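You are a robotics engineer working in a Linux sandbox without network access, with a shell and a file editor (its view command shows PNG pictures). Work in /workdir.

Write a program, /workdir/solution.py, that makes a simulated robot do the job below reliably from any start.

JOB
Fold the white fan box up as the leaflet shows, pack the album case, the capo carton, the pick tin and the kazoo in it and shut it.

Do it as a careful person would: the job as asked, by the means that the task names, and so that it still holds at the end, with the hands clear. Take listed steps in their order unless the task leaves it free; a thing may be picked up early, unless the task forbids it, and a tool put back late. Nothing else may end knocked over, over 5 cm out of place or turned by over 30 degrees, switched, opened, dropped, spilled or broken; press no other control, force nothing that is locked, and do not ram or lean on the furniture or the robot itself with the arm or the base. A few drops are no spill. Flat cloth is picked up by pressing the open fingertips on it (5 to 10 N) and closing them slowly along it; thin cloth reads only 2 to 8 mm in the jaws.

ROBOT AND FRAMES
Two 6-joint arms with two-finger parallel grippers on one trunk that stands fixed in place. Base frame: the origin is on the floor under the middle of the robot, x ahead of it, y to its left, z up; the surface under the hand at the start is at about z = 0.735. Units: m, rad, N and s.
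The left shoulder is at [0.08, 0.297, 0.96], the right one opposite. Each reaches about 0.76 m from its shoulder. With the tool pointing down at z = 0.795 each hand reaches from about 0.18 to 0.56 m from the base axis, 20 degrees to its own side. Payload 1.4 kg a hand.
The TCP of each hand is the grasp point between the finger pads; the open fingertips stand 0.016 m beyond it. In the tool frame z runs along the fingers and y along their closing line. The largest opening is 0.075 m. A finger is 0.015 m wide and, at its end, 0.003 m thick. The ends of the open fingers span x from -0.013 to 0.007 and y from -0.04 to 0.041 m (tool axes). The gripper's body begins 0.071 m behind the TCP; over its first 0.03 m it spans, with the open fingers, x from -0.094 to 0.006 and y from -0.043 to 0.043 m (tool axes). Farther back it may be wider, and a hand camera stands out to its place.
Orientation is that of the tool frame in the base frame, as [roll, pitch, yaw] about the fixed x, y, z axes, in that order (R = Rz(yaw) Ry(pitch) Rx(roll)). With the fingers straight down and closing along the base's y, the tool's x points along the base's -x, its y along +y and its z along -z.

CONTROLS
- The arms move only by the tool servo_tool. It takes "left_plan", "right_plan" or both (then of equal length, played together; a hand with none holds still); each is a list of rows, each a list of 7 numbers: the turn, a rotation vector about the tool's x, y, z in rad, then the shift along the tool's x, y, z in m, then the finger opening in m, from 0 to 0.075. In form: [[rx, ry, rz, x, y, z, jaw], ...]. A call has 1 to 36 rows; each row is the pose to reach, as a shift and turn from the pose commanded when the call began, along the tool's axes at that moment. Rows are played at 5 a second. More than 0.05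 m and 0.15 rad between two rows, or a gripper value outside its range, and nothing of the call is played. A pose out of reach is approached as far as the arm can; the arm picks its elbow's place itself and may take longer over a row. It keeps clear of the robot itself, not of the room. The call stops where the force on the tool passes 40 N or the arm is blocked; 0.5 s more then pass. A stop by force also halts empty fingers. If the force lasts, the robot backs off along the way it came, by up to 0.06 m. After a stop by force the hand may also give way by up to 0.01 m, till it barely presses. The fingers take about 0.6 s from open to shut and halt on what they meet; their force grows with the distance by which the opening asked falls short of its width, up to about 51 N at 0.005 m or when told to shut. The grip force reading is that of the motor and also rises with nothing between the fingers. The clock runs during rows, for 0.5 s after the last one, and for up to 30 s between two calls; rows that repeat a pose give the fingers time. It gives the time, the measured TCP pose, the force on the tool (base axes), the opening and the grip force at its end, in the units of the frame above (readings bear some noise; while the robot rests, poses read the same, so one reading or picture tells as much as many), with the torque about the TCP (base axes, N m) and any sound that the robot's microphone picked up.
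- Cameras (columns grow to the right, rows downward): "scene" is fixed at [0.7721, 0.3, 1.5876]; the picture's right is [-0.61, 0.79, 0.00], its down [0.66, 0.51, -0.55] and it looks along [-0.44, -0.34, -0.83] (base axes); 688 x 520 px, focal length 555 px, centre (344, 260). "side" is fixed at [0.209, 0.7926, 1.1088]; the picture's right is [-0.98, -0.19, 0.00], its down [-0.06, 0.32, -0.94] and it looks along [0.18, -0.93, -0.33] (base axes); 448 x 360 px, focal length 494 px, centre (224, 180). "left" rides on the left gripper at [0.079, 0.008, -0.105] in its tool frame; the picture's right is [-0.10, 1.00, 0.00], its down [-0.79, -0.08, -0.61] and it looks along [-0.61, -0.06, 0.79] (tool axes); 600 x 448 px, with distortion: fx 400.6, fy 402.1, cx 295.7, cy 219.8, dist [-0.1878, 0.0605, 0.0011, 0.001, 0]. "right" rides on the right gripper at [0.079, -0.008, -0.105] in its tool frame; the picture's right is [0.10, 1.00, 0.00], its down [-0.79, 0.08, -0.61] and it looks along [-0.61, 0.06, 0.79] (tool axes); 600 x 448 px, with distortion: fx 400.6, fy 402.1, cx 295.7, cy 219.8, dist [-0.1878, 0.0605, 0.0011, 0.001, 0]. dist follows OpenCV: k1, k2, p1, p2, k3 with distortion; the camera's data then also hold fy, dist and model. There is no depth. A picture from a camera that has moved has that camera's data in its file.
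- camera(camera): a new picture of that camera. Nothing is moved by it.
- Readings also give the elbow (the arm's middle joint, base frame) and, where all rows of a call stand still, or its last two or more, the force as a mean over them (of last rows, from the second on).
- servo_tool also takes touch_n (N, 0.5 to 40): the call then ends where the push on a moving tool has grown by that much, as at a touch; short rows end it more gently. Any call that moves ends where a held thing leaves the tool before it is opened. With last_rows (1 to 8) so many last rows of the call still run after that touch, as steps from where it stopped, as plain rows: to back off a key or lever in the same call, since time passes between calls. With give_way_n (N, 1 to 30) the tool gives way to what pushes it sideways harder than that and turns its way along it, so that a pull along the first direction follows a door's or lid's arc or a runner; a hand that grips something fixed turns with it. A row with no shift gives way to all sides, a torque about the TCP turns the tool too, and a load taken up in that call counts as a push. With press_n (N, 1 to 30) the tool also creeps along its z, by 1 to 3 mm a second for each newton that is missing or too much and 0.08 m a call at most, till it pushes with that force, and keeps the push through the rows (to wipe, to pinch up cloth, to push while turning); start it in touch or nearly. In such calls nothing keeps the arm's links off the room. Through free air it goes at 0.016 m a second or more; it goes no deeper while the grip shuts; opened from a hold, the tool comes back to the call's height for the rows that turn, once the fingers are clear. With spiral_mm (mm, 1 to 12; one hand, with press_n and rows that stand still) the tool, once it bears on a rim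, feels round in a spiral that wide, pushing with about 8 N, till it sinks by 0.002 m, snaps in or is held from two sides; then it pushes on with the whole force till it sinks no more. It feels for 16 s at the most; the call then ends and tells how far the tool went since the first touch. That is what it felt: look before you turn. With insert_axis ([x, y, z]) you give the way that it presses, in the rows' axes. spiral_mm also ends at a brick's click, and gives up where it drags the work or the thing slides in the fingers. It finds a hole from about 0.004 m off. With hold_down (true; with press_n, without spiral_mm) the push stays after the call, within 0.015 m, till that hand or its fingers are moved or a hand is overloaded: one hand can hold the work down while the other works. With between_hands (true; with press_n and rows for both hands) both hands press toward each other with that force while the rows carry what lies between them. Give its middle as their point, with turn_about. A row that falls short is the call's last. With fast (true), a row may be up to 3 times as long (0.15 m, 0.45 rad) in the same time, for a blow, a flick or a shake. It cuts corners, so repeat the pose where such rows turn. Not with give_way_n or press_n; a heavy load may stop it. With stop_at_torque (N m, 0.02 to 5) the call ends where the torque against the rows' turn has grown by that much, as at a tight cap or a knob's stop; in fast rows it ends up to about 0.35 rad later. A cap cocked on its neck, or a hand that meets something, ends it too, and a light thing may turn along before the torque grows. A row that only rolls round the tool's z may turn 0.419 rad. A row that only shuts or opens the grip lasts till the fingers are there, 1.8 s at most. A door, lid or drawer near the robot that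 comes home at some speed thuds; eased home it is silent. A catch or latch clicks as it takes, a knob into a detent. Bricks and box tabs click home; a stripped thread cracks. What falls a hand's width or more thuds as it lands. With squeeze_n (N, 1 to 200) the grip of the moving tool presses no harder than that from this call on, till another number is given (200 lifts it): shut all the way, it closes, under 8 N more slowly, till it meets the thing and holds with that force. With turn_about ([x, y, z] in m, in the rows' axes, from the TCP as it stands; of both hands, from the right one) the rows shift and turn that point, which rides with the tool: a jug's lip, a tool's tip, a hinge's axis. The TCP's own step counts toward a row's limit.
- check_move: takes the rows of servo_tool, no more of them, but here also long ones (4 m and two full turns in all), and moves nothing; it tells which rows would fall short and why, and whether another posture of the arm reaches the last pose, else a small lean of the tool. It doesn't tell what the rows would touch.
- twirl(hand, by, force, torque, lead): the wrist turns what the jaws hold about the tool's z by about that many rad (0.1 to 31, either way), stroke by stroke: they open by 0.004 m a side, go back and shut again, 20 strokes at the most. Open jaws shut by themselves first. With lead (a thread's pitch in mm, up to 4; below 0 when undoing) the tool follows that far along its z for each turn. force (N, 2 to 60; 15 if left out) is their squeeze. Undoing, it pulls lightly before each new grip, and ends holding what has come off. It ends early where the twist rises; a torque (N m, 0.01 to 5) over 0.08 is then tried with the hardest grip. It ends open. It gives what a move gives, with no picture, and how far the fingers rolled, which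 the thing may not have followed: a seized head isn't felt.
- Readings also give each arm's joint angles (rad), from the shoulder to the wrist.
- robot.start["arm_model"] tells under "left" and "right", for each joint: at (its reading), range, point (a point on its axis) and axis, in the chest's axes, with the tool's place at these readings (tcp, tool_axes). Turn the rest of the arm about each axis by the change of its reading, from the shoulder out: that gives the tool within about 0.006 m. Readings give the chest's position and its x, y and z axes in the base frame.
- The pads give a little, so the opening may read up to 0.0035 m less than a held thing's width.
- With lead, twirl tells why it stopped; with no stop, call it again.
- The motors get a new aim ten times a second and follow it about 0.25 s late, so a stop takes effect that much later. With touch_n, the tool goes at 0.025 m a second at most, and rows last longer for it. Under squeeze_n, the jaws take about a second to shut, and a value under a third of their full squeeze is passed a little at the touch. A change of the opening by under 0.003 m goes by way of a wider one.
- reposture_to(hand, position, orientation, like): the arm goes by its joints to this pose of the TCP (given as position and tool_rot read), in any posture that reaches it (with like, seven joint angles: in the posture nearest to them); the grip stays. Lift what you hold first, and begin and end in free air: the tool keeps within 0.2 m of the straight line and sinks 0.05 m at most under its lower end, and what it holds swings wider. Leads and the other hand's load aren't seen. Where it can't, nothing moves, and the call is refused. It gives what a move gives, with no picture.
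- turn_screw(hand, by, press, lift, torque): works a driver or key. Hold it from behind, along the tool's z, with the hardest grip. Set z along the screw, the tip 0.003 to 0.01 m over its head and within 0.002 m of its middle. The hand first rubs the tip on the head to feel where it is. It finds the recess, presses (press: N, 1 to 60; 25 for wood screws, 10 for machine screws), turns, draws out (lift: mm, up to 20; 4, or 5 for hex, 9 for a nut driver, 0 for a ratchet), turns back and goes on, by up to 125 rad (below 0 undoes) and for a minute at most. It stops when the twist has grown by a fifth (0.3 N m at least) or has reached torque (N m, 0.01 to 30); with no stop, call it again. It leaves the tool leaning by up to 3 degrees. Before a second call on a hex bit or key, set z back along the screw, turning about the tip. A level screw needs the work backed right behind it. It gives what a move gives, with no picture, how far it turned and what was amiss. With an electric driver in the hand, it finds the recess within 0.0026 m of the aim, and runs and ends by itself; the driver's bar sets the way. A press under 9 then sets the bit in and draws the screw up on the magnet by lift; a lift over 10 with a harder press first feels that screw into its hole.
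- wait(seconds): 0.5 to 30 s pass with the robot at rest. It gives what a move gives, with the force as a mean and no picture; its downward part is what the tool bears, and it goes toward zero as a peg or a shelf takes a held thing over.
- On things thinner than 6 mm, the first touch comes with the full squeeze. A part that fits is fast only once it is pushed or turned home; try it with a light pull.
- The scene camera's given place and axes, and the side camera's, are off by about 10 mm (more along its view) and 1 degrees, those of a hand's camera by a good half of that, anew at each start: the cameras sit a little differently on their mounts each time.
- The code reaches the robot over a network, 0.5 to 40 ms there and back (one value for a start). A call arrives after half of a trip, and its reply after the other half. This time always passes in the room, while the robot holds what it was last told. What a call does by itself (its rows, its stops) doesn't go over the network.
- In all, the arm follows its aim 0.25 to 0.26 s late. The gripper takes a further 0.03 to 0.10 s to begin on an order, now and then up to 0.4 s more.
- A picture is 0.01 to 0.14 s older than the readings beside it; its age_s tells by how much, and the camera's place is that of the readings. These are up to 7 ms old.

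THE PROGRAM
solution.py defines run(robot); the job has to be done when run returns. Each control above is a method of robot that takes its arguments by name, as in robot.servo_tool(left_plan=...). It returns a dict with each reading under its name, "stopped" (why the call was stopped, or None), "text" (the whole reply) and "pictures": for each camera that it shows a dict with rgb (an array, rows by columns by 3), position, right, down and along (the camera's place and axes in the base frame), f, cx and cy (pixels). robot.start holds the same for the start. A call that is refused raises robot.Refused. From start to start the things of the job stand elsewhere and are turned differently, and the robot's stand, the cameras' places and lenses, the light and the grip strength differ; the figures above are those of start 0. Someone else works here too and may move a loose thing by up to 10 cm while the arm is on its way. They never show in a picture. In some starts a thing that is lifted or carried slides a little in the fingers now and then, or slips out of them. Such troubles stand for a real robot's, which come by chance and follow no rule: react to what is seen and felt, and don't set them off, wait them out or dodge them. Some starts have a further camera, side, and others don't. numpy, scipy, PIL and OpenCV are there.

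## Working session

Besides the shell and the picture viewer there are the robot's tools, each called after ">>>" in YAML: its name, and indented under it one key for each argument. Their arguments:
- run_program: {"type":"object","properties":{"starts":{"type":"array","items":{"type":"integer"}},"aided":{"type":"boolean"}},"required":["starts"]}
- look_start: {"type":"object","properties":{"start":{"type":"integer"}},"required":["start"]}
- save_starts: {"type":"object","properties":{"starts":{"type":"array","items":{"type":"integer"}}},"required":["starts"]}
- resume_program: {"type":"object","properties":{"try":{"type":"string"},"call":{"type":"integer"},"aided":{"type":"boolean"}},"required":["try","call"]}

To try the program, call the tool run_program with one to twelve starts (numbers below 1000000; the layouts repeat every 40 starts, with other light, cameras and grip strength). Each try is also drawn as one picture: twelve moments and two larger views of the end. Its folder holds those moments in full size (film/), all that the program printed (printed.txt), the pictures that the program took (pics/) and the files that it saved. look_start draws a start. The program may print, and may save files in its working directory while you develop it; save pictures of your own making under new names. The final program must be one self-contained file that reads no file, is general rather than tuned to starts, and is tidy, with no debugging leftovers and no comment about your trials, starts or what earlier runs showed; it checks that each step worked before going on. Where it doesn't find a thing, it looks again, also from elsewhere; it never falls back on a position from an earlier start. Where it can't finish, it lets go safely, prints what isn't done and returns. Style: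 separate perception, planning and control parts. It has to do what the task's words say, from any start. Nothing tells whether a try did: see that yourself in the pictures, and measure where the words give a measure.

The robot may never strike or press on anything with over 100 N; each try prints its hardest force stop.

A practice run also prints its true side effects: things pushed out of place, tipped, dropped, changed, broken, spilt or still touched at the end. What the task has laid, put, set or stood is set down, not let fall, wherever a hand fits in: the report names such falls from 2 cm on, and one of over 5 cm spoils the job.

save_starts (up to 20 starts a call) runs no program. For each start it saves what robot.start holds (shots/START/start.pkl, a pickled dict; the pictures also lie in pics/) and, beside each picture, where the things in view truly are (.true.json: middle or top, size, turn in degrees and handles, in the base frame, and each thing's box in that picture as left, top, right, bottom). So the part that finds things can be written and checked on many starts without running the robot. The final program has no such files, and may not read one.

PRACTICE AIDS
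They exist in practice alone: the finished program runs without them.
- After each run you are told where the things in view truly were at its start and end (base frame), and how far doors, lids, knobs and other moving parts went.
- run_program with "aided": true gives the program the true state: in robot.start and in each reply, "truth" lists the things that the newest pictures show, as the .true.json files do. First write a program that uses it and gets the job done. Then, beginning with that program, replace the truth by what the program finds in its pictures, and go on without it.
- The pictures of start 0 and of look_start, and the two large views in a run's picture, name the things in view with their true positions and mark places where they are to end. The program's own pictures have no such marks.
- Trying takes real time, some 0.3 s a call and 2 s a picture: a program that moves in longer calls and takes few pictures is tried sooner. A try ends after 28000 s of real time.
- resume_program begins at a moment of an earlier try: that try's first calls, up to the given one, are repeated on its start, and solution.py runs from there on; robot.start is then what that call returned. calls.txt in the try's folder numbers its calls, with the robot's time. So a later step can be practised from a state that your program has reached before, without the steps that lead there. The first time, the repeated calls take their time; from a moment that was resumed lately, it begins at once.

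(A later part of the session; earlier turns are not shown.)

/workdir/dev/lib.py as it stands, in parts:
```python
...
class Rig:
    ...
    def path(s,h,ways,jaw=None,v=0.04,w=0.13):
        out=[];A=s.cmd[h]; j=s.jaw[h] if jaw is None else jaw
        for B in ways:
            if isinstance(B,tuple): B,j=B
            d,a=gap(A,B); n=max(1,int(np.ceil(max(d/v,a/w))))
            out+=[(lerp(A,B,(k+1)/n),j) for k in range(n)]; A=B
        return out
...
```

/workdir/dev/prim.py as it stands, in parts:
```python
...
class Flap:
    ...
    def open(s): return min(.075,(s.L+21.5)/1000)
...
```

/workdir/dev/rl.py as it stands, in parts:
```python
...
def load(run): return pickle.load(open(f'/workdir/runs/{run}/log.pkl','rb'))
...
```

```bash
cd /workdir; R=$(ls runs | tail -1); echo $R; cat runs/$R/trace.txt | cut -c1-220 | tail -120
```

```text
090_start0
album case @310 t858
 [312] l albu 0.75 e[-7  6  0]
 [312] l capo 0.72 e[-5  6  2]
 [312] l pick 0.72 e[-6  5  1]
 [312] l kazo 0.60 e[-6  0 -2]
   l(f-1 l29 t0) l(f-1 l29 t0)
 [314] l albu 0.67 e[-7  9  0]
 [316] l albu 0.68 e[-5  6  6]
   slide[0. 0.] width 43.5
 [320] l box [398 -97   9] e[-4.8  2.4  0.8] FW=90/90 WT=83/82 IW=97/98 BW=30/31 F=65/67 FS=90/89 ffe=86/90 fbe=81/83 fw=92/92 NS=89/89 nfe=86/90 nbe=80/83 nw=84/88
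 [324] l box [400 -96   9] e[-3.3  2.6  1. ] 
 [324] l albu 0.75 e[-1  5 -3] inbox[ 13 -41  13  -1] tilt0
capo carton @324 t893
   l(f-1 l15 t0) l(f-1 l15 t0)
 [326] l capo 0.89 e[-5  5  1]
 [328] l capo 0.85 e[-5  0  1]
   slide[ 0.9 -0. ] width 39.7
 [332] l box [401 -98   8] e[-2.3  1.   0.3] WT=86/82
 [336] l box [398 -95   8] e[-4.5 -1.1  1.4] 
 [336] l capo 0.94 e[9 1 0] inbox[-32  33  14 -90] tilt0
pick tin @336 t919
   l(f-1 l22 t0) l(f-1 l22 t0)
 [338] l pick 0.73 e[-3  3  1]
 [340] l pick 0.78 e[-3 -1  2]
   slide[0.  2.8] width 45.6
 [344] l box [396 -96   8] e[-5.9 -1.7  0.8] 
 [348] l box [398 -95   8] e[-1.7  0.1  0.9] 
 [348] l pick 0.76 e[-1 -4  2] inbox[-44 -37  12  -1] tilt0
kazoo @348 t950
   l(f-1 l29 t0) l(f-1 l29 t0)
 [350] l kazo 0.60 e[-6  7  0]
 [352] l kazo 0.59 e[-7 11  0]
   slide[ 0.  23.6] width 20.0
 [356] l box [396 -95   8] e[-4.3  0.4  0.9] 
 [360] l box [399 -97   7] e[-4.6  2.6  3.2] 
 [360] l kazo 0.64 e[ 0 -9  1] inbox[ 53 -24  15   3] tilt0
   l(f-1 l22 t18) l(f-1 l22 t12)
 [362] l kazo 0.65 e[  0 -12   1] inbox[ 53 -24  15   3] tilt0
 [364] l kazo 0.66 e[ -3 -14   1] inbox[ 53 -24  15   3] tilt0
   slide[ 0.  13.2] width 23.2
 [368] l box [400 -97   6] e[-4.6  4.2  2.3] 
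 [372] l box [401 -98   5] e[-4.5  3.4  1.2] 
 [372] l kazo 0.66 e[-2 -8  1] inbox[54  0 15  2] tilt0
lid @372 t1000
 [376] l+r box [401 -98   5] e[-4.4  2.7  1.4] 
   Tucker-l(f-1 l18) LidPusher-r(f-1 l20)
 [392] sc+r box [404 -91   6] e[-2.5  2.2  0.9] BW=88/88 L=92/92 F=87/87 fbe=81/90 nbe=80/90 nw=90/88
end @ 394
```

```bash
cd /workdir; cat src/l_worker.py src/k_control.py
```

```text
from j_planner import *
from k_control import *
# ======================================================================================================================
# Skills: looking, getting into position and moving the box
# ======================================================================================================================

# Yaw, leans along u and v, the v looked at and the height of the views that tell how each arm truly stands.
SURVEY = {"right": ((0, 0, 0, 0, 170), (55, 0, 0, 40, 120), (90, 20, 0, -40, 100), (-50, 0, 0, -220, 130), (15, 10, 25, 0, 110)),
          "left": ((-45, 0, 0, 110, 170), (-95, 0, -10, 60, 130), (-10, 10, -30, 90, 100))}
WHOLE_TABLE = (np.array([420.0, -170.0, 0.0]), (250, 290, 80))
NEARBY = (130, 130, 32)


class Worker:
    """Joins perception, planning and control."""

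    def __init__(self, robot):
        self.tracker = Tracker()
        self.rig = Rig(robot, self.tracker)
        self.planner = Planner(self.tracker)
        self.fixed_cameras = [camera for camera in ("scene", "side") if camera in robot.start["pictures"]]
        self.doubts = ()      # other states of the folds that the last move may have left
        self.looked = set()   # cameras that have looked since the last move
        self.busy = ()        # the parts that the hands are playing
        self.failed = []      # parts that didn't do what they should

    def do(self, *paths, squeeze=None):
        """Plays pairs of a part and its ways, in the box frame, together."""
        self.looked = set()
        self.rig.move({part.hand: ways for part, ways in paths}, self.tracker.box, squeeze)

    def foresee(self, folds, *doubts, shift=4.0):
        """Tells the tracker what the coming move should do to the folds, and what it may do instead."""
        self.tracker.unsettle(shift, shift / 3)
        self.tracker.expect(folds)
        self.doubts = doubts

    def felt(self, part, contact):
        """Where a point of a hand is in the plane of its stance."""
        return part.stance.locate(inverse(self.tracker.box) @ self.rig.measured(part.hand), contact)

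    def await_grip(self, part, force):
        """Gives slow jaws time to come up to a force, and tells whether they did."""
        for _ in range(3):
            if self.rig.grip_force(part.hand) < force:
                self.do((part, [Way(rows=3)]))
        return self.rig.grip_force(part.hand) >= force

    def check_holds(self, *parts, tolerance=22):
        """Makes sure that hands which press on the box haven't slipped off it."""
        for part in parts:
            tools = self.rig.measured(part.hand), self.rig.aimed(part.hand).tool
            if length(apply(tools[0], TIP_Z * Z) - apply(tools[1], TIP_Z * Z)) > tolerance:
                raise Interrupted(f"the {part.hand} hand has slipped")

    # ---- Travel

    def routes(self, goals, order):
        """The least gap and the paths when the hands go to their goals one after the other."""
        postures, gaps, paths = {hand: self.rig.aimed(hand) for hand in HANDS}, [0.0], []
        for hand in order:
            goal = goals[hand]
            arrived = Posture(hand, joints_for(hand, goal.tool))
            distance, angle = separation(postures[hand].tool, goal.tool)
            if distance > 12 or angle > 4 or abs(goal.jaw - self.rig.arms[hand].jaw) > 1:
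                opening = max(goal.jaw, self.rig.arms[hand].jaw)
                gap, tools = self.planner.route(postures[hand], goal.tool, postures[OTHER[hand]], opening)
                paths.append({hand: [Way(tool, [], goal.jaw, rows=1) for tool in tools] + [Way(rows=1)]})
                gaps += [gap, arm_distance(arrived, postures[OTHER[hand]]) - 15]
                postures[hand] = arrived
        return min(gaps), paths

    def go_to(self, hovers):
        """Brings hands to ways given in the base frame, and parks the others."""
        parked = {hand: Way(PARKED[hand], jaw=self.rig.arms[hand].jaw) for hand in HANDS}
        orders = (HANDS, HANDS[::-1]) if "left" not in hovers else (HANDS[::-1], HANDS)
        gap, paths = max((self.routes({**parked, **hovers}, order) for order in orders), key=lambda route: route[0])
        if gap < -10 and hovers:
            self.go_to({})
            gap, paths = max((self.routes({**parked, **hovers}, order) for order in orders), key=lambda route: route[0])
        for path in paths:
            self.looked = set()
            self.rig.move(path, squeeze=FULL_SQUEEZE)
            self.rig.check_arrival(*path)

    def hover(self, parts):
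        self.busy = parts
        self.go_to({part.hand: replace(part.hover(), tool=self.tracker.box @ part.hover().tool) for part in parts})

    def extra_cost(self, part):
        """Prefers parts that haven't failed and that begin near where the hand is."""
        joints = joints_for(part.hand, self.tracker.box @ part.hover().tool)
        return 10 * self.failed.count(part) + 1.5 * np.abs(joints - self.rig.aimed(part.hand).joints).max()

    def choose(self, task):
        return self.planner.choose(task, self.tracker.box[None], self.extra_cost)

    def get_ready(self, task):
        """Brings the best parts for a task over the box, and looks from there."""
        for _ in range(3):
            planned = self.tracker.box
            worth, parts = self.choose(task)
            if worth < 0:
                break
            self.hover(parts)
            if self.look(*(part.hand for part in parts)):
                distance, angle = separation(planned, self.tracker.box)
                if distance < 15 and angle < 5:
                    return parts
        raise Interrupted("the box doesn't lie where the hands can work on it")

    def back_off(self):
        """Unloads the hands, lets go of what they pinch and lifts them off the box."""
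        for hand in HANDS:
            tool, width = self.rig.measured(hand), self.rig.width(hand)
            if tool[2, 3] < TABLE_Z + 190:
                opening = min(WIDEST, width + 25)
                drawn = Way(shifted(tool, -50 * tool[:3, 2]), stride=15)
                try:
                    self.rig.move({hand: [Way(tool, [], rows=5), Way(jaw=opening, rows=4), drawn, raised(drawn, 40)]},
                                  squeeze=FULL_SQUEEZE)
                except Interrupted:
                    continue
        self.looked = set()
        self.tracker.unsettle(8, 3, 4)

    # ---- Looking

    def sees_box(self, *cameras):
        found = self.tracker.correct([self.rig.view(camera) for camera in cameras], self.doubts)
        if found:
            self.doubts = ()
            self.looked |= set(cameras)
        return found

    def look(self, *cameras):
        """Looks at the box. Tells whether it was in sight, so that the hands didn't have to leave and search."""
        cameras = [camera for camera in cameras if camera not in self.looked]
        if not cameras or self.sees_box(*cameras):
            return True
        self.tracker.unsettle(8, 3, 3)
        if self.sees_box("scene", *(camera for camera in cameras if camera != "scene")):
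            return True
        self.back_off()
        self.find_box((self.tracker.belief["box"].copy(), NEARBY), WHOLE_TABLE)
        return False

    def search_views(self):
        """Pictures of the table from one place after another."""
        if self.planner.room:
            self.go_to({})
        yield from (self.rig.view(camera) for camera in self.fixed_cameras)
        for hand, y in (("right", -180), ("left", 100), ("right", -360)):
            self.rig.reposture(hand, pose(DOWN, (290, y, 1020)))
            view = self.rig.view(hand)
            self.rig.reposture(hand, PARKED[hand])
            yield view

    def find_box(self, *areas):
        for view in self.search_views():
            self.tracker.note_posture(view)
            if any(self.tracker.search(view, *area, self.doubts) for area in areas):
                self.doubts = ()
                return view
        raise Unfinished("the box can't be found")

    def map_room(self, views):
        board, _ = max((search_board(self.tracker.belief, view) for view in views), key=lambda found: found[1])
        self.planner.room = Room(self.tracker.belief, views, board)

    def survey(self):
        """Finds the flat blank, uses it as a gauge for the arms and cameras, and maps the table."""
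        for hand in HANDS:
            self.rig.reposture(hand, PARKED[hand])
        for _ in range(3):
            self.tracker.belief = first_belief()
            self.map_room([self.find_box(WHOLE_TABLE)])
            seen = {hand: sum(self.survey_view(hand, *style) for style in styles) for hand, styles in SURVEY.items()}
            self.go_to({"left": Way(pose(DOWN, (300, 190, 1000)), jaw=WIDEST)})
            overview = self.rig.view("left")
            self.go_to({})
            views = [self.rig.view(camera) for camera in self.fixed_cameras]
            if min(seen.values()) >= 2 and self.tracker.correct(views[:1]):
                self.tracker.correct(views[1:] + [overview])
                self.map_room([views[0], overview])
                return
        raise Unfinished("the blank can't be measured")

    def survey_view(self, hand, yaw, lean_u, lean_v, v, height):
        worth, parts = self.choose(looking_task(hand, yaw, lean_u, lean_v, (0, v), height, {}))
        if worth < 0:
            return False
        self.hover(parts)
        view = self.rig.view(hand)
        self.tracker.fit_fingers(view)
        return self.tracker.correct([view])

    # ---- Sliding the box

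    def pinch(self, pincher):
        """Takes a standing panel between the fingers."""
        self.do((pincher, pincher.take()), squeeze=FULL_SQUEEZE)
        self.tracker.unsettle(3, 1)
        self.tracker.belief.loosen(pincher.name, 3)
        if not self.await_grip(pincher, 15) or not 0.8 < self.rig.width(pincher.hand) < 5:
            raise Interrupted(f"the {pincher.name} isn't between the fingers")

    def grip_on_box(self, part):
        return inverse(self.rig.measured(part.hand)) @ self.tracker.box

    def follow(self, part, grip):
        """Moves the believed box along with the hand that holds it."""
        self.tracker.belief["box"][:] = place_of(self.rig.measured(part.hand) @ grip)

    def carry(self, goal):
        """Slides the box toward a place."""
        part, places = self.planner.plan_carry(goal, self.tracker.folds, self.extra_cost)
        if part is None:
            raise Unfinished("no hand can slide the box")
        self.hover([part])
        if not self.look(part.hand) or length(self.tracker.belief["box"] - places[0]) > 15:
            return
        if isinstance(part, Pincher):
            self.pinch(part)
        else:
            self.do((part, part.press()))
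        grip, start = self.grip_on_box(part), self.tracker.belief["box"].copy()
        places[:, 2] += start[2] - places[0, 2]
        tool = inverse(self.tracker.box) @ self.rig.aimed(part.hand).tool
        pushes = None if isinstance(part, Pincher) else [(part.force * (0.45 * unit((goal - start) * [1, 1, 0]) - Z), TIP_Z * Z)]
        slide = [Way(on_table(place) @ tool, pushes, stride=18) for place in np.linspace(start, places[-1], 5)[1:]]
        try:
            self.rig.move({part.hand: slide + [Way(rows=2)]}, holding=pushes is None)
        finally:
            self.follow(part, grip)
            slip = 3 if isinstance(part, Pincher) else 5 + 0.15 * length(places[-1] - start)
            self.tracker.unsettle(slip, slip / 2.5)
        self.do((part, part.let_go()))
        self.look(part.hand)

    def make_room(self, stage, tasks):
        """Slides the box until the hands can do the tasks that are left of a stage."""
        names = list(self.planner.stages)
        later = [self.planner.stages[name] for name in names[names.index(stage) + 1:][:5]]
        for attempt in range(5):
            worth = self.planner.rate(tasks, self.tracker.belief["box"])
            if worth > 9 - 2 * attempt:
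                return
            best, goal = self.planner.best_place(tasks, later, self.tracker.folds)
            if worth > max(best - 3, 1):
                return
            self.carry(goal)
from g_tracker import *
from h_ways import *
# ======================================================================================================================
# Control
# ======================================================================================================================

ROWS_A_CALL = 36
FULL_SQUEEZE = 200
FREE_STEP, LOADED_STEP = 0.13, 0.06


class Interrupted(Exception):
    """A move ended before its last row."""


@dataclass
class Command:
    tool: np.ndarray
    jaw: float
    joint_step: float          # the most that a joint may turn in a row on the way there


@dataclass
class ArmState:
    command: np.ndarray        # the pose last sent to the arm
    joints: np.ndarray         # the readings that it is meant to give
    jaw: float
    heading: np.ndarray = field(default_factory=lambda: np.zeros(6))   # for each joint, the way it last went
    wrench: np.ndarray = field(default_factory=lambda: np.zeros(6))
    in_step: bool = True       # whether the command is known


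class Rig:
    """Moves the soft arms to true poses: it allows for their errors, their friction and the loads that they bear."""

    def __init__(self, robot, tracker):
        self.robot, self.tracker = robot, tracker
        self.readings = robot.start
        self.heard = ""
        self.arms = {hand: self.resting(hand, in_step=False) for hand in HANDS}

    def resting(self, hand, in_step=True):
        tool = tool_reading(self.readings, hand)
        return ArmState(tool, joints_for(hand, tool), min(self.width(hand), WIDEST), in_step=in_step)

    def width(self, hand):
        return 1000 * self.readings[hand + "_width"]

    def grip_force(self, hand):
        return self.readings[hand + "_grip_force"]

    def aimed(self, hand):
        return true_posture(self.tracker.belief, hand, self.arms[hand].joints)

    def measured(self, hand):
        """The true pose of the tool, by the readings and the load."""
        posture = true_posture(self.tracker.belief, hand, joints_for(hand, tool_reading(self.readings, hand)))
        return Posture(hand, posture.joints - JOINT_FLEX * posture.torques(self.arms[hand].wrench)).tool

    def check_arrival(self, hand):
        """Makes sure that a hand in free air stands where it was sent."""
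        distance, angle = separation(tool_reading(self.readings, hand), self.arms[hand].command)
        if distance > 22 or angle > 5:
            self.arms[hand] = self.resting(hand, in_step=False)
            raise Interrupted(f"the {hand} hand is off its way")

    def view(self, camera):
        return View(camera, self.robot.camera(camera=camera)["pictures"][camera], self.readings)

    def take(self, reply):
        self.readings = reply
        self.heard += "".join(line for line in reply["text"].splitlines() if "heard" in line)

    def wait(self, seconds):
        self.take(self.robot.wait(seconds=seconds))

    def reposture(self, hand, tool):
        """Goes by the joints to a pose of the readings. This unloads the arm and makes its command known."""
        tool = Posture(hand, nearest_reachable(hand, joints_for(hand, tool))).tool
        try:
            self.take(self.robot.reposture_to(hand=hand, position=(tool[:3, 3] / 1000).tolist(),
                                              orientation=Rotation.from_matrix(tool[:3, :3]).as_euler("xyz").tolist()))
        except self.robot.Refused as refusal:
            self.arms[hand].in_step = True
            raise Interrupted(str(refusal)) from refusal
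        self.arms[hand] = ArmState(tool, joints_for(hand, tool), self.arms[hand].jaw)

    def commands(self, hand, frame, ways):
        """The command for each row of a path in a frame."""
        if not self.arms[hand].in_step:
            self.reposture(hand, tool_reading(self.readings, hand))
        arm, back = self.arms[hand], inverse(frame)
        rows = path_rows(ways, back @ self.aimed(hand).tool, turned_wrench(back, arm.wrench), arm.jaw)
        commands = []
        for tool, wrench, jaw in rows:
            posture = Posture(hand, joints_for(hand, frame @ tool))
            joints = nearest_reachable(hand, readings_for(self.tracker.belief, posture))
            arm.heading = np.clip(arm.heading + (joints - arm.joints) / np.radians(0.15), -1, 1)
            arm.joints, arm.wrench, arm.jaw = joints, turned_wrench(frame, wrench), jaw
            lead = posture.friction_band() * arm.heading + posture.torques(arm.wrench) * JOINT_GIVE
            command = Posture(hand, nearest_reachable(hand, joints + lead)).tool
            commands.append(Command(command, jaw, LOADED_STEP if length(wrench[:3]) > 7 else FREE_STEP))
        return commands

    def rows_through(self, goals):
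        """Rows, each with a command for each hand, that go through the goals in steps that the arms can follow."""
        last, rows = {hand: self.arms[hand].command for hand in goals[0]}, []
        for goal in goals:
            count = 1
            for hand, command in goal.items():
                distance, angle = separation(last[hand], command.tool)
                turned = np.abs(joints_for(hand, command.tool) - joints_for(hand, last[hand])) * [1, 1, 1, 0.7, 0.7, 0.5]
                count = max(count, int(np.ceil(max(distance / 48, angle / 8.3, turned.max() / command.joint_step))))
            rows += [{hand: replace(command, tool=between(last[hand], command.tool, share)) for hand, command in goal.items()}
                     for share in np.arange(1, count + 1) / count]
            last = {hand: command.tool for hand, command in goal.items()}
        return rows

    def move(self, paths, frame=np.eye(4), squeeze=None, holding=False):
        """Plays paths, given by hand in a frame, together. Unless holding, it goes on where card leaves the fingers."""
        commands = {hand: self.commands(hand, frame, ways) for hand, ways in paths.items()}
        rows = self.rows_through([{hand: steps[min(number, len(steps) - 1)] for hand, steps in commands.items()}
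                                  for number in range(max(map(len, commands.values())))])
        while rows:
            stopped = self.play(rows[:ROWS_A_CALL], squeeze)
            if "out of reach" in self.readings["text"]:
                self.arms.update({hand: self.resting(hand, in_step=False) for hand in (HANDS if stopped else paths)})
                raise Interrupted("a pose was out of reach")
            if not stopped:
                rows = rows[ROWS_A_CALL:]
            elif "left the tool" in stopped and not holding:
                rows = self.taken_up_again(rows, stopped)
            else:
                self.arms = {hand: self.resting(hand) for hand in HANDS}
                raise Interrupted(stopped)

    def taken_up_again(self, rows, stopped):
        """The rows that a stop has left, for both hands, as it has unloaded both."""
        number = re.search(r"row (\d+)", stopped)
        still = {hand: Command(arm.command, arm.jaw, LOADED_STEP) for hand, arm in self.arms.items()}
        for hand, arm in self.arms.items():
            arm.command = tool_reading(self.readings, hand)
        first = min(int(number.group(1)) if number else ROWS_A_CALL, len(rows)) - 1
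        return self.rows_through([{**still, **row} for row in rows[first:]])

    def play(self, rows, squeeze):
        """Sends rows to the robot, and tells why it stopped, if it did."""
        options = {} if squeeze is None else {"squeeze_n": squeeze}
        for hand in rows[0]:
            steps = [(inverse(self.arms[hand].command) @ row[hand].tool, row[hand].jaw) for row in rows]
            options[hand + "_plan"] = [[*rotation_vector(step[:3, :3]).tolist(), *(step[:3, 3] / 1000).tolist(),
                                        float(np.clip(jaw, 0, WIDEST)) / 1000] for step, jaw in steps]
            self.arms[hand].command = rows[-1][hand].tool
        self.take(self.robot.servo_tool(**options))
        return self.readings["stopped"]
```

View /workdir/runs/090_start0/film.png

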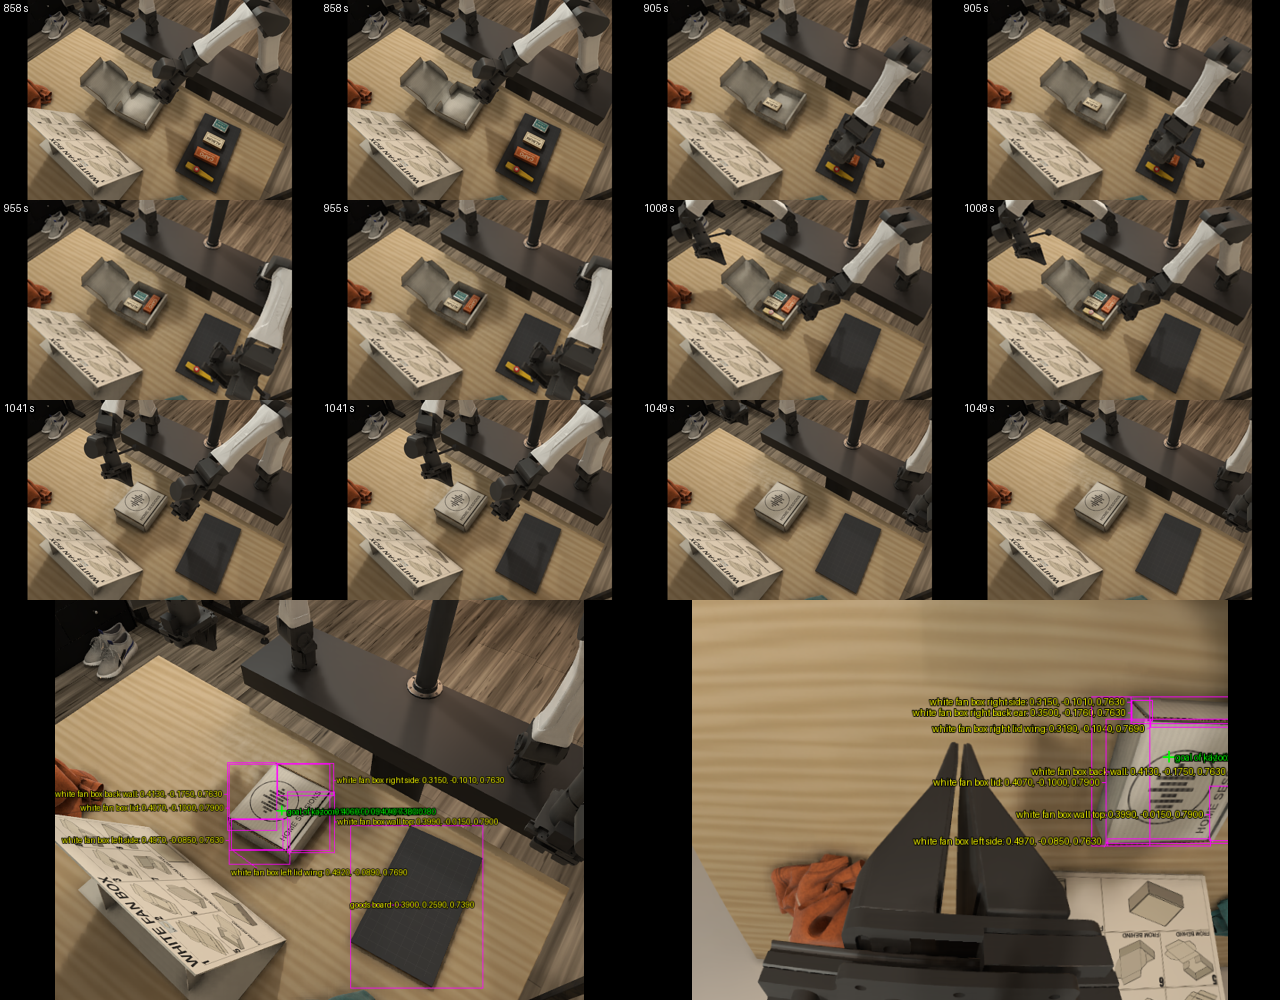

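```bash
cd /workdir; cat dev/rg.py; cat dev/harness.py; ls runs/090_start0/pics | tail -30
```

```text
"""replay looks at goods: rg.py run call..."""
import sys,pickle,glob; sys.path[:0]=['/workdir/src','/workdir/dev']; sys.dont_write_bytecode=True
from o_job import *
np.set_printoptions(precision=0,suppress=True,linewidth=200)
run=glob.glob(f'/workdir/runs/{sys.argv[1]}*')[0]; L=pickle.load(open(run+'/log.pkl','rb'))['looks']; room=pickle.load(open(sorted(p for p in glob.glob(run+'/*.pkl') if 'log' not in p)[0],'rb'))['room']
cols=[]
for a in sys.argv[2:]:
    n,_,nm=a.partition(':')
    l=[l for l in L if l['n']==int(n) and 'good' in l and l['good'].startswith(nm)][0]; B=pickle.loads(l['tracker'])['belief']; cam,(pic,rd)=l['views'][0]
    v=View(cam,dict(pic,rgb=cv2.imdecode(pic['rgb'],1)),rd); g=GOODS[l['good']]; eye=camera_pose(B,v)
    s=sight_resting_good(B,room,v,g,l['middle'],l['span']); im=v.rgb.copy()
    st=np.arange(-150,150); ce=grid(st,st,[g.tint_height]).reshape(300,300,3); c,w,se=top_view(B,v,pose(position=(*l['middle'][:2],room.ground(l['middle']))),ce); lk=likeness_map(c,w,g)*se*0.7+0.3*np.exp(c[...,1])/263
    if not s: print(a,'none')
    else:
        t=l['th'][g.name]; print(a,round(s.score,2),np.r_[s.frame[:2,3]-np.array(t['centre'][:2])*1e3,wrap(place_of(s.frame)[2]-t['yaw']-90,180)])
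        cv2.polylines(im,[v.pixels(apply(inverse(eye)@s.frame,g.corners[[1,3,7,5]])).astype(np.int32)],True,(255,0,255))
    cols.append(np.vstack([cv2.resize(x,(400,300)) for x in(im,np.dstack([(lk*255).astype(np.uint8)]*3))]))
cv2.imwrite('/workdir/dev/v/a.png',np.hstack(cols)[...,::-1])
"""development wrapper: logging, truth comparison, checkpoints"""
import sys,pickle,time,traceback,types,os,shutil,glob
import numpy as np
np.set_printoptions(precision=1,suppress=True,linewidth=200)
TN={'far wall':'left side','near wall':'right side','far front ear':'left front ear','far back ear':'left back ear','near front ear':'right front ear','near back ear':'right back ear','far wing':'left lid wing','near wing':'right lid wing','flap':'lid flap','front wall':'front wall','wall top':'wall top','inner wall':'inner wall','back wall':'back wall','lid':'lid'}
SH={'far wall':'FS','near wall':'NS','far front ear':'ffe','far back ear':'fbe','near front ear':'nfe','near back ear':'nbe','far wing':'fw','near wing':'nw','flap':'F','front wall':'FW','wall top':'WT','inner wall':'IW','back wall':'BW','lid':'L','base':'T'}
def truth_state(th):
    b=th.get('white fan box')
    if not b: return None,{}
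    yaw=(b['yaw'])%360-180; t=b.get('tilt',0); f={n:th['white fan box '+m]['now'] for n,m in TN.items() if 'now' in th.get('white fan box '+m,{})}
    f['base']=t if t>3 else 0
    if 'back wall' in f: f['back wall']-=f['base']
    back=81.5*(1-np.cos(np.radians(f['base'])))
    return np.array([b['centre'][0]*1e3-np.sin(np.radians(yaw))*back,b['centre'][1]*1e3+np.cos(np.radians(yaw))*back,yaw]),f
import builtins
TRACE=[]
def print(*a):
    if not TRACE: TRACE.append(open('trace.txt','w'))
    builtins.print(*a,file=TRACE[0],flush=True)
class Proxy:
    def __init__(s,robot): s.r=robot; s.start=robot.start; s.Refused=robot.Refused; s.n=0; s.th={}; s.calls=[]; s.note(robot.start)
    def note(s,r): s.th.update({t['name']:t for t in r.get('truth',[])}); s.now={t['name'] for t in r.get('truth',[])}
    def __getattr__(s,name):
        def call(**k):
            r=getattr(s.r,name)(**k); s.n+=1; s.note(r)
            fr=[f'{f.name}:{f.lineno}' for f in traceback.extract_stack()[:-1] if f.filename.endswith(('m_fold.py','n_pack.py','o_job.py'))][-1:]
            s.calls.append(dict(n=s.n,name=name,at=fr,r={a:b for a,b in r.items() if a not in('pictures','truth')},truth=truth_state(s.th),aim={h:s.job.rig.aimed(h).tool for h in('left','right')} if hasattr(s,'job') and 'job' in s.__dict__ else None,box=s.job.tracker.box if 'job' in s.__dict__ else None,belief=s.job.tracker.belief.mean.copy() if 'job' in s.__dict__ else None))
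            for l in r.get('text','').split('\n'):
                if l.startswith(('stopped','heard')) or 'out of reach' in l: print(f'  [{s.n}]',fr,l[:150])
            return r
        return call
def launch(robot,resume=None,until=None,cheat=False,hook=None,verbose=0,patience=99,calls=9999):
    os.makedirs('src',exist_ok=True)
    for f in glob.glob('/workdir/src/*.py'): shutil.copy(f,'src')
    sys.path.insert(0,os.path.abspath('src')); sys.dont_write_bytecode=True
    import o_job as J
    P=Proxy(robot); looks=[]
    if resume:
        st=pickle.load(open(resume,'rb')); P.start=dict(robot.start,**st['readings']); P.start['pictures']={c:None for c in st['cams']}; P.n=st['n']; P.th=st['th']
    job=J.Job(P); P.job=job
    if resume:
        job.tracker.__dict__.update(st['tracker']); job.rig.arms=st['arms']; job.planner.room=st['room']; job.planner.maps=st['maps'] if st.get('ver')==VER() else {}
        job.list_steps_order=st['order']; job.planner.stages={n:job.planner.stages[n] for n in (*[o for o in st['order'] if o in job.planner.stages],*job.planner.stages)}
        keep=dict(job.planner.stages); al={s[0]:s for s in job.list_steps()}; job.planner.stages=keep; job.steps=[al[n] for n in al if n not in st['done']]
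        for k,v in st.get('extra',{}).items(): setattr(job,k,v)
    done=list(st['done']) if resume else []
    T=job.tracker; correct=T.correct
    def logged(views,doubts=()):
        before=pickle.dumps(T.__dict__ and {k:v for k,v in T.__dict__.items() if not callable(v)}); ok=correct(views,doubts); tb,tf=truth_state(P.th)
        looks.append(dict(n=P.n,tracker=before,views=[(v.camera,v.src) for v in views],doubts=doubts,truth=(tb,tf),ok=ok,th=dict(P.th)))
        f=T.folds; last=logged.__dict__.setdefault('last',{}); ch=[n for n in f if abs(f[n]-last.get(n,0))>4 or (n in tf and abs(f[n]-tf[n])>4 and abs(f[n]-tf[n]-last.get('e'+n,0))>2)]
        for n in ch: last[n]=f[n]; last['e'+n]=f[n]-tf.get(n,f[n])
        e=T.belief['box']-tb if tb is not None else np.zeros(3); jump=np.abs(e-last.get('e',np.zeros(3)))*[1,1,2]; last['e']=e
        if ch or not ok or jump.max()>3 or verbose: print(f" [{P.n}] {'+'.join(v.camera[0]+v.camera[1]*(v.camera[0]=='s') for v in views)} {'' if ok else 'LOST '}box {T.belief['box'].round().astype(int)} e{e}",' '.join(f"{SH[n]}={f[n]:.0f}"+(f"/{tf[n]:.0f}" if n in tf else '') for n in ch))
        if cheat and tb is not None:
            for n in tf:
                if abs(f[n]-tf[n])>9: T.belief.reset(n,tf[n],3); print('   cheat',n)
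        return ok
    T.correct=logged
    def view(camera):
        pic=P.camera(camera=camera)['pictures'][camera]; v=J.View(camera,pic,job.rig.readings); import cv2
        v.src=({k:(cv2.imencode('.png',np.asarray(x))[1] if k=='rgb' else x) for k,x in pic.items()},{k:x for k,x in job.rig.readings.items() if k not in('pictures','truth')}); return v
    job.rig.view=view
    insist=job.insist
    def step(name,skill,tries):
        pickle.dump(dict(tracker={k:v for k,v in T.__dict__.items() if not callable(v)},arms=job.rig.arms,room=job.planner.room,maps=job.planner.maps,ver=VER(),order=list(job.planner.stages),done=list(done),n=P.n,th=P.th,cams=job.fixed_cameras,readings={k:x for k,x in job.rig.readings.items() if k not in('pictures','truth')},extra={k:getattr(job,k) for k in('goods','handled') if hasattr(job,k)}),open(name.replace(' ','_')+'.pkl','wb'))
        if name==until: raise SystemExit
        print(f'{name} @{P.n} t{job.rig.readings.get("time",0):.0f}')
        def tried(n):
            count.append(1)
            if len(count)>patience+{'wall':3,'wing':5,'flap':3}.get(n.split()[-1],0)*(n not in('front wall','back wall','inner wall')) or P.n>calls: print('impatient'); raise SystemExit
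            try: return skill(n)
            except J.Interrupted as e: print('  interrupted:',str(e)[:60]); raise
        count=[]
        insist(name,tried,tries); done.append(name)
    job.insist=step
    carry=job.carry
    def carried(goal): print('  carry to',goal); carry(goal)
    job.carry=carried
    gr=job.get_ready
    def ready(task):
        parts=gr(task); d=' '.join(describe(p) for p in parts)
        if d!=ready.__dict__.get('d'): print('  ',d)
        ready.d=d; return parts
    job.get_ready=ready
    ng=job.note_good
    def noted(good,view,middle,span):
        s=ng(good,view,middle,span); t=P.th.get(good.name); o=''
        if s and t: o=f" e{np.r_[s.frame[:2,3]-np.array(t['centre'][:2])*1e3,J.wrap(J.place_of(s.frame)[2]-t['yaw']-90,180)].round().astype(int)}"
        tb=truth_state(P.th)[0]
        if t and tb is not None:
            q=J.apply(J.inverse(J.on_table(tb)),np.array(t['centre'])*1e3)
            if np.abs(q[:2]).max()<100: o+=f" inbox{np.r_[q,J.wrap(t['yaw']+90-tb[2]+45,180)-45].round().astype(int)} tilt{t.get('tilt')}"
        looks.append(dict(n=P.n,good=good.name,tracker=pickle.dumps({k:v for k,v in T.__dict__.items() if not callable(v)}),views=[(view.camera,view.src)],middle=middle,span=span,th=dict(P.th)))
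        if verbose or not s or 'inbox' in o or (t and np.abs(s.frame[:2,3]-np.array(t['centre'][:2])*1e3).max()>12): print(f" [{P.n}] {view.camera[0]} {good.name[:4]} "+(f"{s.score:.2f}"+o if s else 'unseen'+o))
        return s
    job.note_good=noted
    ph=job.planner.plan_handling
    def planned(good,frame):
        parts=ph(good,frame); print('  ',' '.join(describe(p)[8:] for p in parts)); return parts
    job.planner.plan_handling=planned
    sl=job.slide_in_hand
    def slid(placer,view):
        r=sl(placer,view); print(f'   slide{r[:2]} width {job.rig.width(placer.hand):.1f}'); return r
    job.slide_in_hand=slid
    if hook: hook(job,J,P)
    try: job.work()
    except SystemExit: pass
    except Exception as e: m=('EXC',repr(e),[f'{f.name}:{f.lineno}' for f in traceback.extract_tb(e.__traceback__)][2:]); print(*m); builtins.print(*m)
    finally: pickle.dump(dict(looks=looks,calls=P.calls),open('log.pkl','wb')); print('end @',P.n)
def describe(p):
    s=f'{type(p).__name__}-{p.hand[0]}'
    if hasattr(p,'stance'): return s+f'(f{p.stance.facing} l{p.stance.lean:.0f}'+(f' t{p.tilt})' if hasattr(p,'good') else ')')
    a=p.axes; return s+'(y%.0f %.0f %.0f)'%(np.degrees(np.arctan2(-a[0,1],a[1,1])),*np.degrees(np.arcsin(a[:2,2])))
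def VER():
    import hashlib; return hashlib.md5(b''.join(open(f'/workdir/src/{n}.py','rb').read() for n in('i_styles','j_planner'))).hexdigest()
393_left.json
393_left.png
397_left.json
397_left.png
401_left.json
401_left.png
404_left.json
404_left.png
406_left.json
406_left.png
410_left.json
410_left.png
414_left.json
414_left.png
416_left.json
416_left.png
418_left.json
418_left.png
422_left.json
422_left.png
426_left.json
426_left.png
430_left.json
430_left.png
431_right.json
431_right.png
446_scene.json
446_scene.png
447_right.json
447_right.png
```

```bash
cd /workdir; cat > dev/x_held.py <<'E'
import sys,pickle,glob; sys.path[:0]=['/workdir/src','/workdir/dev']; sys.dont_write_bytecode=True
from o_job import *
run=glob.glob(f'/workdir/runs/{sys.argv[1]}*')[0]; L=pickle.load(open(run+'/log.pkl','rb'))['looks']
ims=[]
for n in sys.argv[2:]:
    l=[l for l in L if l['n']==int(n)][0]; cam,(pic,rd)=l['views'][0]; ims.append(cv2.resize(cv2.imdecode(pic['rgb'],1),(450,336)))
while len(ims)%3: ims.append(ims[0]*0)
cv2.imwrite('/workdir/dev/v/a.png',np.vstack([np.hstack(ims[i:i+3]) for i in range(0,len(ims),3)])[...,::-1])
E
python dev/x_held.py 090 320 332 344 352 356 368; sed -n '/^class Handler/,$p' src/i_styles.py; sed -n '/^def handlers/,$p' src/j_planner.py
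```

```text
class Handler(StancePart):
    """Takes a good across its width, or sets it down. The stance's frame is that of the good at rest.

    The fingertips reach down to what it lies on, so its underside stays level with them.
    """
    at_goods = True
    SQUEEZE = 20

    def __init__(self, good, stance, tilt, spare):
        super().__init__(stance, 0.3 * abs(stance.lean - 15) + 0.6 * abs(tilt))
        self.good, self.tilt, self.opening = good, tilt, min(WIDEST, good.size[0] + spare)
        self.tip_height = good.size[0] / 2 * abs(sin(tilt))

    def over(self, frame):
        """The same for the good at another frame, or at that frame turned round."""
        twin, is_turned = copy.copy(self), frame[:3, 0] @ self.stance.frame[:3, 0] < 0
        StancePart.__init__(twin, replace(self.stance, frame=frame @ pose(turn(Z, 180 * is_turned))), self.cost)
        return twin

    def moved(self, shift):
        return self.over(shifted(self.stance.frame, shift))

    def at(self, height, force=None, **options):
        """With the lower fingertip at a height."""
        return self.way(0, height + self.tip_height, self.tilt, self.tip(), force, **options)

    def in_view(self, height, **options):
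        """At a height, and so far back that the camera sees the good."""
        way = self.at(height, **options)
        return replace(way, tool=shifted(way.tool, (height - 22) * (way.tool[:3, :3] @ [0.35, 0, -1]) * [1, 1, 0]))

    def hover(self):
        return self.in_view(100, jaw=self.opening, pushes=[])

    def approach(self):
        return [self.in_view(42, stride=15), Way(rows=2)]

    def touch_down(self):
        return [self.at(4, stride=8), self.at(0, (0, -1.2), rows=2), Way(rows=2)]

    def close(self):
        return [Way(jaw=0, rows=7)]

    def let_go(self, width):
        opening = max(width, self.good.size[0]) + 6
        return [Way(jaw=opening, rows=4), self.at(3, (0, 0), rows=2), self.at(30, stride=8), self.at(65), self.in_view(110)]

    def preview(self):
        return [self.hover(), self.at(70), self.at(0, (0, -1.2))]
def handlers(good, hand, frame, leans, tilts, spare):
    return [Handler(good, Stance(hand, frame, facing, lean), tilt, spare)
            for facing in (-1, 1) for lean in leans for tilt in tilts if good.size[0] * abs(sin(tilt)) < good.size[2] - 2.5]


def placing_task(good, hand):
    parts = handlers(good, hand, good.place_in_box, (15, 22, 29, 8, 0), (0, -6, 6, -12, 12, -18, 18), 6)
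    return Task(f"Handler {hand} {good.name}", OPEN_BOX, [[parts]])


def picking_task(good, frame, placer):
    """For a good at a frame in the box frame. It's taken with the lean that it's set down with, or nearly so."""
    in_box = block_distance(frame[:3, 3], *PACKING_SPACE) < 0
    parts = handlers(good, placer.hand, frame, placer.stance.lean + np.array([0, -8, 8]), range(-36, 37, 6), 14 if in_box else 26)
    for part in parts:
        part.cost = 0.5 * abs(part.tilt) + abs(part.stance.lean - placer.stance.lean)
    return Task("Picker", OPEN_BOX, [[parts]])


def make_tasks():
    """The tasks of each stage of the job."""
    stages = {}
    for name in WALLS_UP:
        stages[name] = [folding_task(kind, name, {}) for kind in (Lifter, Bender)]
    for name in EARS:
        stages[name] = [ear_task(name)]
    stages["front wall"] = [Task("Scooper", EARS_IN, [
        [[Scooper(*stance) for stance in front_stances((10, -15))], wall_holders(EARS_IN)]])]
    stages["wall top"] = [Task("Creaser", FRONT_UP, [
        [[Creaser(*stance) for stance in front_stances((0, -15))], wall_holders(FRONT_UP)]])]
    stages["inner wall"] = [
        Task("Roller", FRONT_UP, [[[Roller(*stance) for stance in front_stances((10, -10))], wall_holders(FRONT_UP)]]),
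        Task("Seater", TRAY, [[[Seater(*stance) for stance in front_stances((10, -10))]]]),
        Task("TopPresser", TRAY, [[[TopPresser(*stance) for stance in front_stances((0,))]]])]
    back_holders = [Presser("right", (u, -112), pointing(yaw, lean_u, 33), 13, 0.1 * abs(lean_u - 15))
                    for u in (-5, 30) for yaw in (0, 25) for lean_u in (5, 15, 25)]
    stages["back wall"] = [Task("Tilter", TRAY, [[[Tilter(*stance) for stance in front_stances((-40, -10))], back_holders]])]
    for name in ("near wing", "far wing", "flap"):
        kinds = (Lifter, Bender, Overfolder) if "wing" in name else (Lifter, Bender)
        stages[name] = [folding_task(kind, name, {**TILTED, **WINGS_UP}) for kind in kinds]
    stages["tray"] = [Task("Leveller", {**TILTED, **WINGS_UP}, [[[Leveller(*stance) for stance in front_stances((-30, 0))]]])]
    for name, good in GOODS.items():
        stages[name] = [placing_task(good, "left")]
    lid_pushers = [LidPusher(lengthwise("right", 5, lean), 0.3 * abs(lean - 20)) for lean in (20, 10, 30)]
    stages["lid"] = [Task("Tucker", OPEN_BOX, [[[Tucker(*stance) for stance in front_stances((0,))], lid_pushers]])]
    return stages


def hand_points(opening):
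    return np.vstack([finger_points(opening, -1)[:4], finger_points(opening, 1)[:4],
                      *(corners(*block) for block in hand_blocks(opening))])


def gap_to_card(tools, jaws, card):
    """For each tool pose in the box frame, the gap from the gripper, above its fingers, to the card and the table."""
    gaps = []
    for tool, jaw in zip(tools, jaws):
        local, blocks = within(tool, card), hand_blocks(jaw)
        gaps.append(min(min(block_distance(local, *block).min(), apply(tool, corners(*block))[:, 2].min() - CARD)
                        for block in blocks))
    return np.array(gaps)


class Planner:
    def __init__(self, tracker):
        self.tracker, self.room = tracker, None
        self.stages = make_tasks()
        self.previews, self.maps = {}, {}

    def preview(self, task, part):
        """A part's poses, wrenches and openings, and its gap to the parts of the box that it has to leave alone."""
        if part not in self.previews:
            tools, wrenches, jaws = path_points(part.preview())
            self.previews[part] = tools, wrenches, jaws, gap_to_card(tools, jaws, card_points(task.folds, part.works)).min()
        return self.previews[part]

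    def postures(self, task, part, frames):
        """A part's true and commanded postures for each of an array of box frames."""
        tools, wrenches, _, _ = self.preview(task, part)
        posture = Posture(part.hand, joints_for(part.hand, frames[:, None] @ tools))
        torques = posture.torques(turned_wrench(frames, wrenches))
        errors = self.tracker.belief[part.hand + " joints"]
        return posture, Posture(part.hand, posture.joints - errors + torques * JOINT_GIVE), torques

    def margins(self, task, part, frames):
        """By how many mm, up to AMPLE, a part keeps within all limits, for each of an array of box frames."""
        tools, _, jaws, gap = self.preview(task, part)
        readings = joints_for(part.hand, frames[:, None] @ tools) - self.tracker.belief[part.hand + " joints"]
        margins = np.minimum(reach_margin(readings).min(1), min(AMPLE, 3 * (gap - 3)))
        for point in part.footing:
            margins = np.minimum(margins, apply(frames, point)[:, 0] - self.room.edge)
        hopeful = margins > -15
        if hopeful.any():
            posture, commanded, torques = self.postures(task, part, frames[hopeful])
            points = apply(posture.tool, np.array([hand_points(jaw) for jaw in jaws]))
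            clearance = (self.room.thing_distance if part.at_goods else self.room.clearance)(points)
            margins[hopeful] = np.min([
                margins[hopeful], reach_margin(commanded.joints).min(1) + 5,
                np.minimum(body_distance(posture.tool), body_distance(commanded.tool)).min(1) - 10,
                (3000 - np.abs(torques[..., 3:]).max((1, 2))) / 30, 1.5 * (clearance.min((1, 2)) - 4)], 0)
        return margins

    @staticmethod
    def worth(margins, cost):
        """Styles are told apart by their cost only where there is room for that."""
        return np.where(margins > 0, margins * AMPLE / (AMPLE + cost), margins)

    def room_margins(self, folds, frames):
        """The same for the box itself, which has to lie on the table, clear of everything."""
        points = apply(frames, card_points(folds)[::2])
        balance = apply(frames, np.array([(0, 20, 0), (0, -170, 0)]))[..., 0].min(1) - self.room.edge - 20
        return np.min([2 * self.room.clearance(points).min(1), block_distance(points, *MOUNTING_PLATE).min(1),
                       balance, np.full(len(frames), AMPLE)], 0)

    def hopes(self, task):
        """For each of PLACES, a task's worth if the arms were never in each other's way."""
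        if task.name not in self.maps:
            frames = on_table(PLACES)
            worths = self.room_margins(task.folds, frames)
            free = worths > 0
            teams = [np.min([np.max([self.worth(self.margins(task, part, frames[free]), part.cost) for part in parts], 0)
                             for parts in team], 0) for team in task.teams]
            worths[free] = np.minimum(worths[free], np.max(teams, 0))
            self.maps[task.name] = worths
        return self.maps[task.name]

    def gap_between(self, task, parts, frame):
        """The least gap between the arms while they play two parts together."""
        both = [self.postures(task, part, frame[None])[:2] for part in parts]
        count = max(posture.joints.shape[1] for posture, _ in both)
        moments = [np.vstack([one.joints[0, np.minimum(np.arange(count), one.joints.shape[1] - 1)] for one in postures])
                   for postures in both]
        return arm_distance(*(Posture(part.hand, joints) for part, joints in zip(parts, moments))).min()

    def choose(self, task, frames, extra_cost=lambda part: 0.0):
        """The worth of the best parts for a task that is done at each of these box frames, and those parts."""
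        options = []
        for team in task.teams:
            ranks = [sorted(((self.worth(self.margins(task, part, frames).min(), part.cost + extra_cost(part)), part)
                             for part in parts), key=lambda rank: -rank[0])[:12] for parts in team]
            options += [(min(worths), sum(worths), parts) for worths, parts in (zip(*c) for c in itertools.product(*ranks))]
        best = (-np.inf, ())
        for worth, _, parts in sorted(options, key=lambda option: option[:2], reverse=True)[:60]:
            if worth <= best[0]:
                break
            if len(parts) == 2:
                worth = min(worth, 2 * (self.gap_between(task, parts, frames[0]) - 12))
            best = max(best, (worth, parts), key=lambda option: option[0])
        return best

    def plan_handling(self, good, frame):
        """The best parts to pick a good from a frame and to set it into its slot; none if no hand can do both."""
        box, options = self.tracker.box, [(0.0, ())]
        for task in (self.stages[good.name][0], placing_task(good, "right")):
            parts = task.teams[0][0]
            for lean in {part.stance.lean for part in parts}:
                placing = replace(task, teams=[[[part for part in parts if part.stance.lean == lean]]])
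                worth, (placer,) = self.choose(placing, box[None])
                if worth > 0:
                    other, (picker,) = self.choose(picking_task(good, inverse(box) @ frame, placer), box[None])
                    options.append((min(worth, other) * (1 + 0.02 * (worth + other)) if other > 0 else other, (picker, placer)))
            if max(worth for worth, _ in options) > 0:
                break
        return max(options, key=lambda option: option[0])[1]

    def rate(self, tasks, place):
        return min(self.choose(task, on_table([place]))[0] for task in tasks)

    def best_place(self, tasks, later, folds):
        """The worth and the place of the box, folded as it is, that is best for tasks and good for the later stages."""
        worths = np.min([self.room_margins(folds, on_table(PLACES))] + [self.hopes(task) for task in tasks], 0)
        if not pinching_task(folds).teams[0][0]:
            turns = np.abs(PLACES[:, 2] - self.tracker.belief["box"][2])
            worths[turns > turns.min() + 1] = -np.inf
        gains, lasting = -0.005 * np.linalg.norm((PLACES - self.tracker.belief["box"]) * [1, 1, 4], axis=1), worths
        for stage in later:
            lasting = np.min([lasting] + [self.hopes(task) for task in stage], 0)
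            gains += 0.2 * np.clip(lasting, 0, 15)
        best = (-np.inf, -np.inf, None)
        for index in np.argsort(-(worths + gains))[:12]:
            if worths[index] + gains[index] <= best[0]:
                break
            worth = min(worths[index], self.rate(tasks, PLACES[index]))
            best = max(best, (worth + gains[index], worth, PLACES[index]), key=lambda option: option[0])
        return best[1:]

    def plan_carry(self, goal, folds, extra_cost):
        """The part that slides the box farthest toward the goal, and the places on its way."""
        start = self.tracker.belief["box"]
        pinching, dragging = (pinching_task(folds), goal - start), (dragging_task(folds), (goal - start) * [1, 1, 0])
        for (task, step), share in ((pinching, 1), (pinching, 0.7), (dragging, 1), (pinching, 0.4), (dragging, 0.5), (pinching, 0.2)):
            places = np.linspace(start, start + share * step, 5)
            worth, parts = self.choose(task, on_table(places), extra_cost)
            if worth > 2 and length(step) > 8:
                return parts[0], places
        return None, None

    def route(self, posture, goal, other, opening):
        """The least gap and the poses of a way by the joints that bows up as far as needed to keep clear."""
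        end = joints_for(posture.hand, goal)
        count = 2 + int(np.abs(end - posture.joints).max() / 0.1)
        shares = np.linspace(0, 1, count + 1)[:, None]
        card = apply(self.tracker.box, card_points(self.tracker.folds))
        blade = ((-40, -opening / 2 - 10, -54), (6, opening / 2 + 10, TIP_Z))
        best = (-np.inf, None)
        for bow in (0, 0.08, 0.18, 0.3, 0.5):
            joints = posture.joints + shares * (end - posture.joints)
            joints[:, 1:3] -= bow * np.minimum(1, 4 * np.minimum(shares, 1 - shares)) * [0.6, 0.6]
            way = Posture(posture.hand, joints)
            points, local = apply(way.tool, hand_points(opening)), within(way.tool, card)
            gaps = np.array([
                body_distance(way.tool), arm_distance(way, other), self.room.clearance(points).min(1),
                points[..., 2].min(1) - TABLE_Z - 25, reach_margin(joints) + 25,
                np.min([block_distance(local, *block).min(1) for block in hand_blocks(opening) + [blade]], 0)])
            gap = (gaps - np.minimum(gaps[:, [0, -1]].min(1) - 2, 30)[:, None]).min()
            if gap > best[0] + 2:
                best = (gap, way.tool[1:])
            if gap >= 0:
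                break
        return best
```

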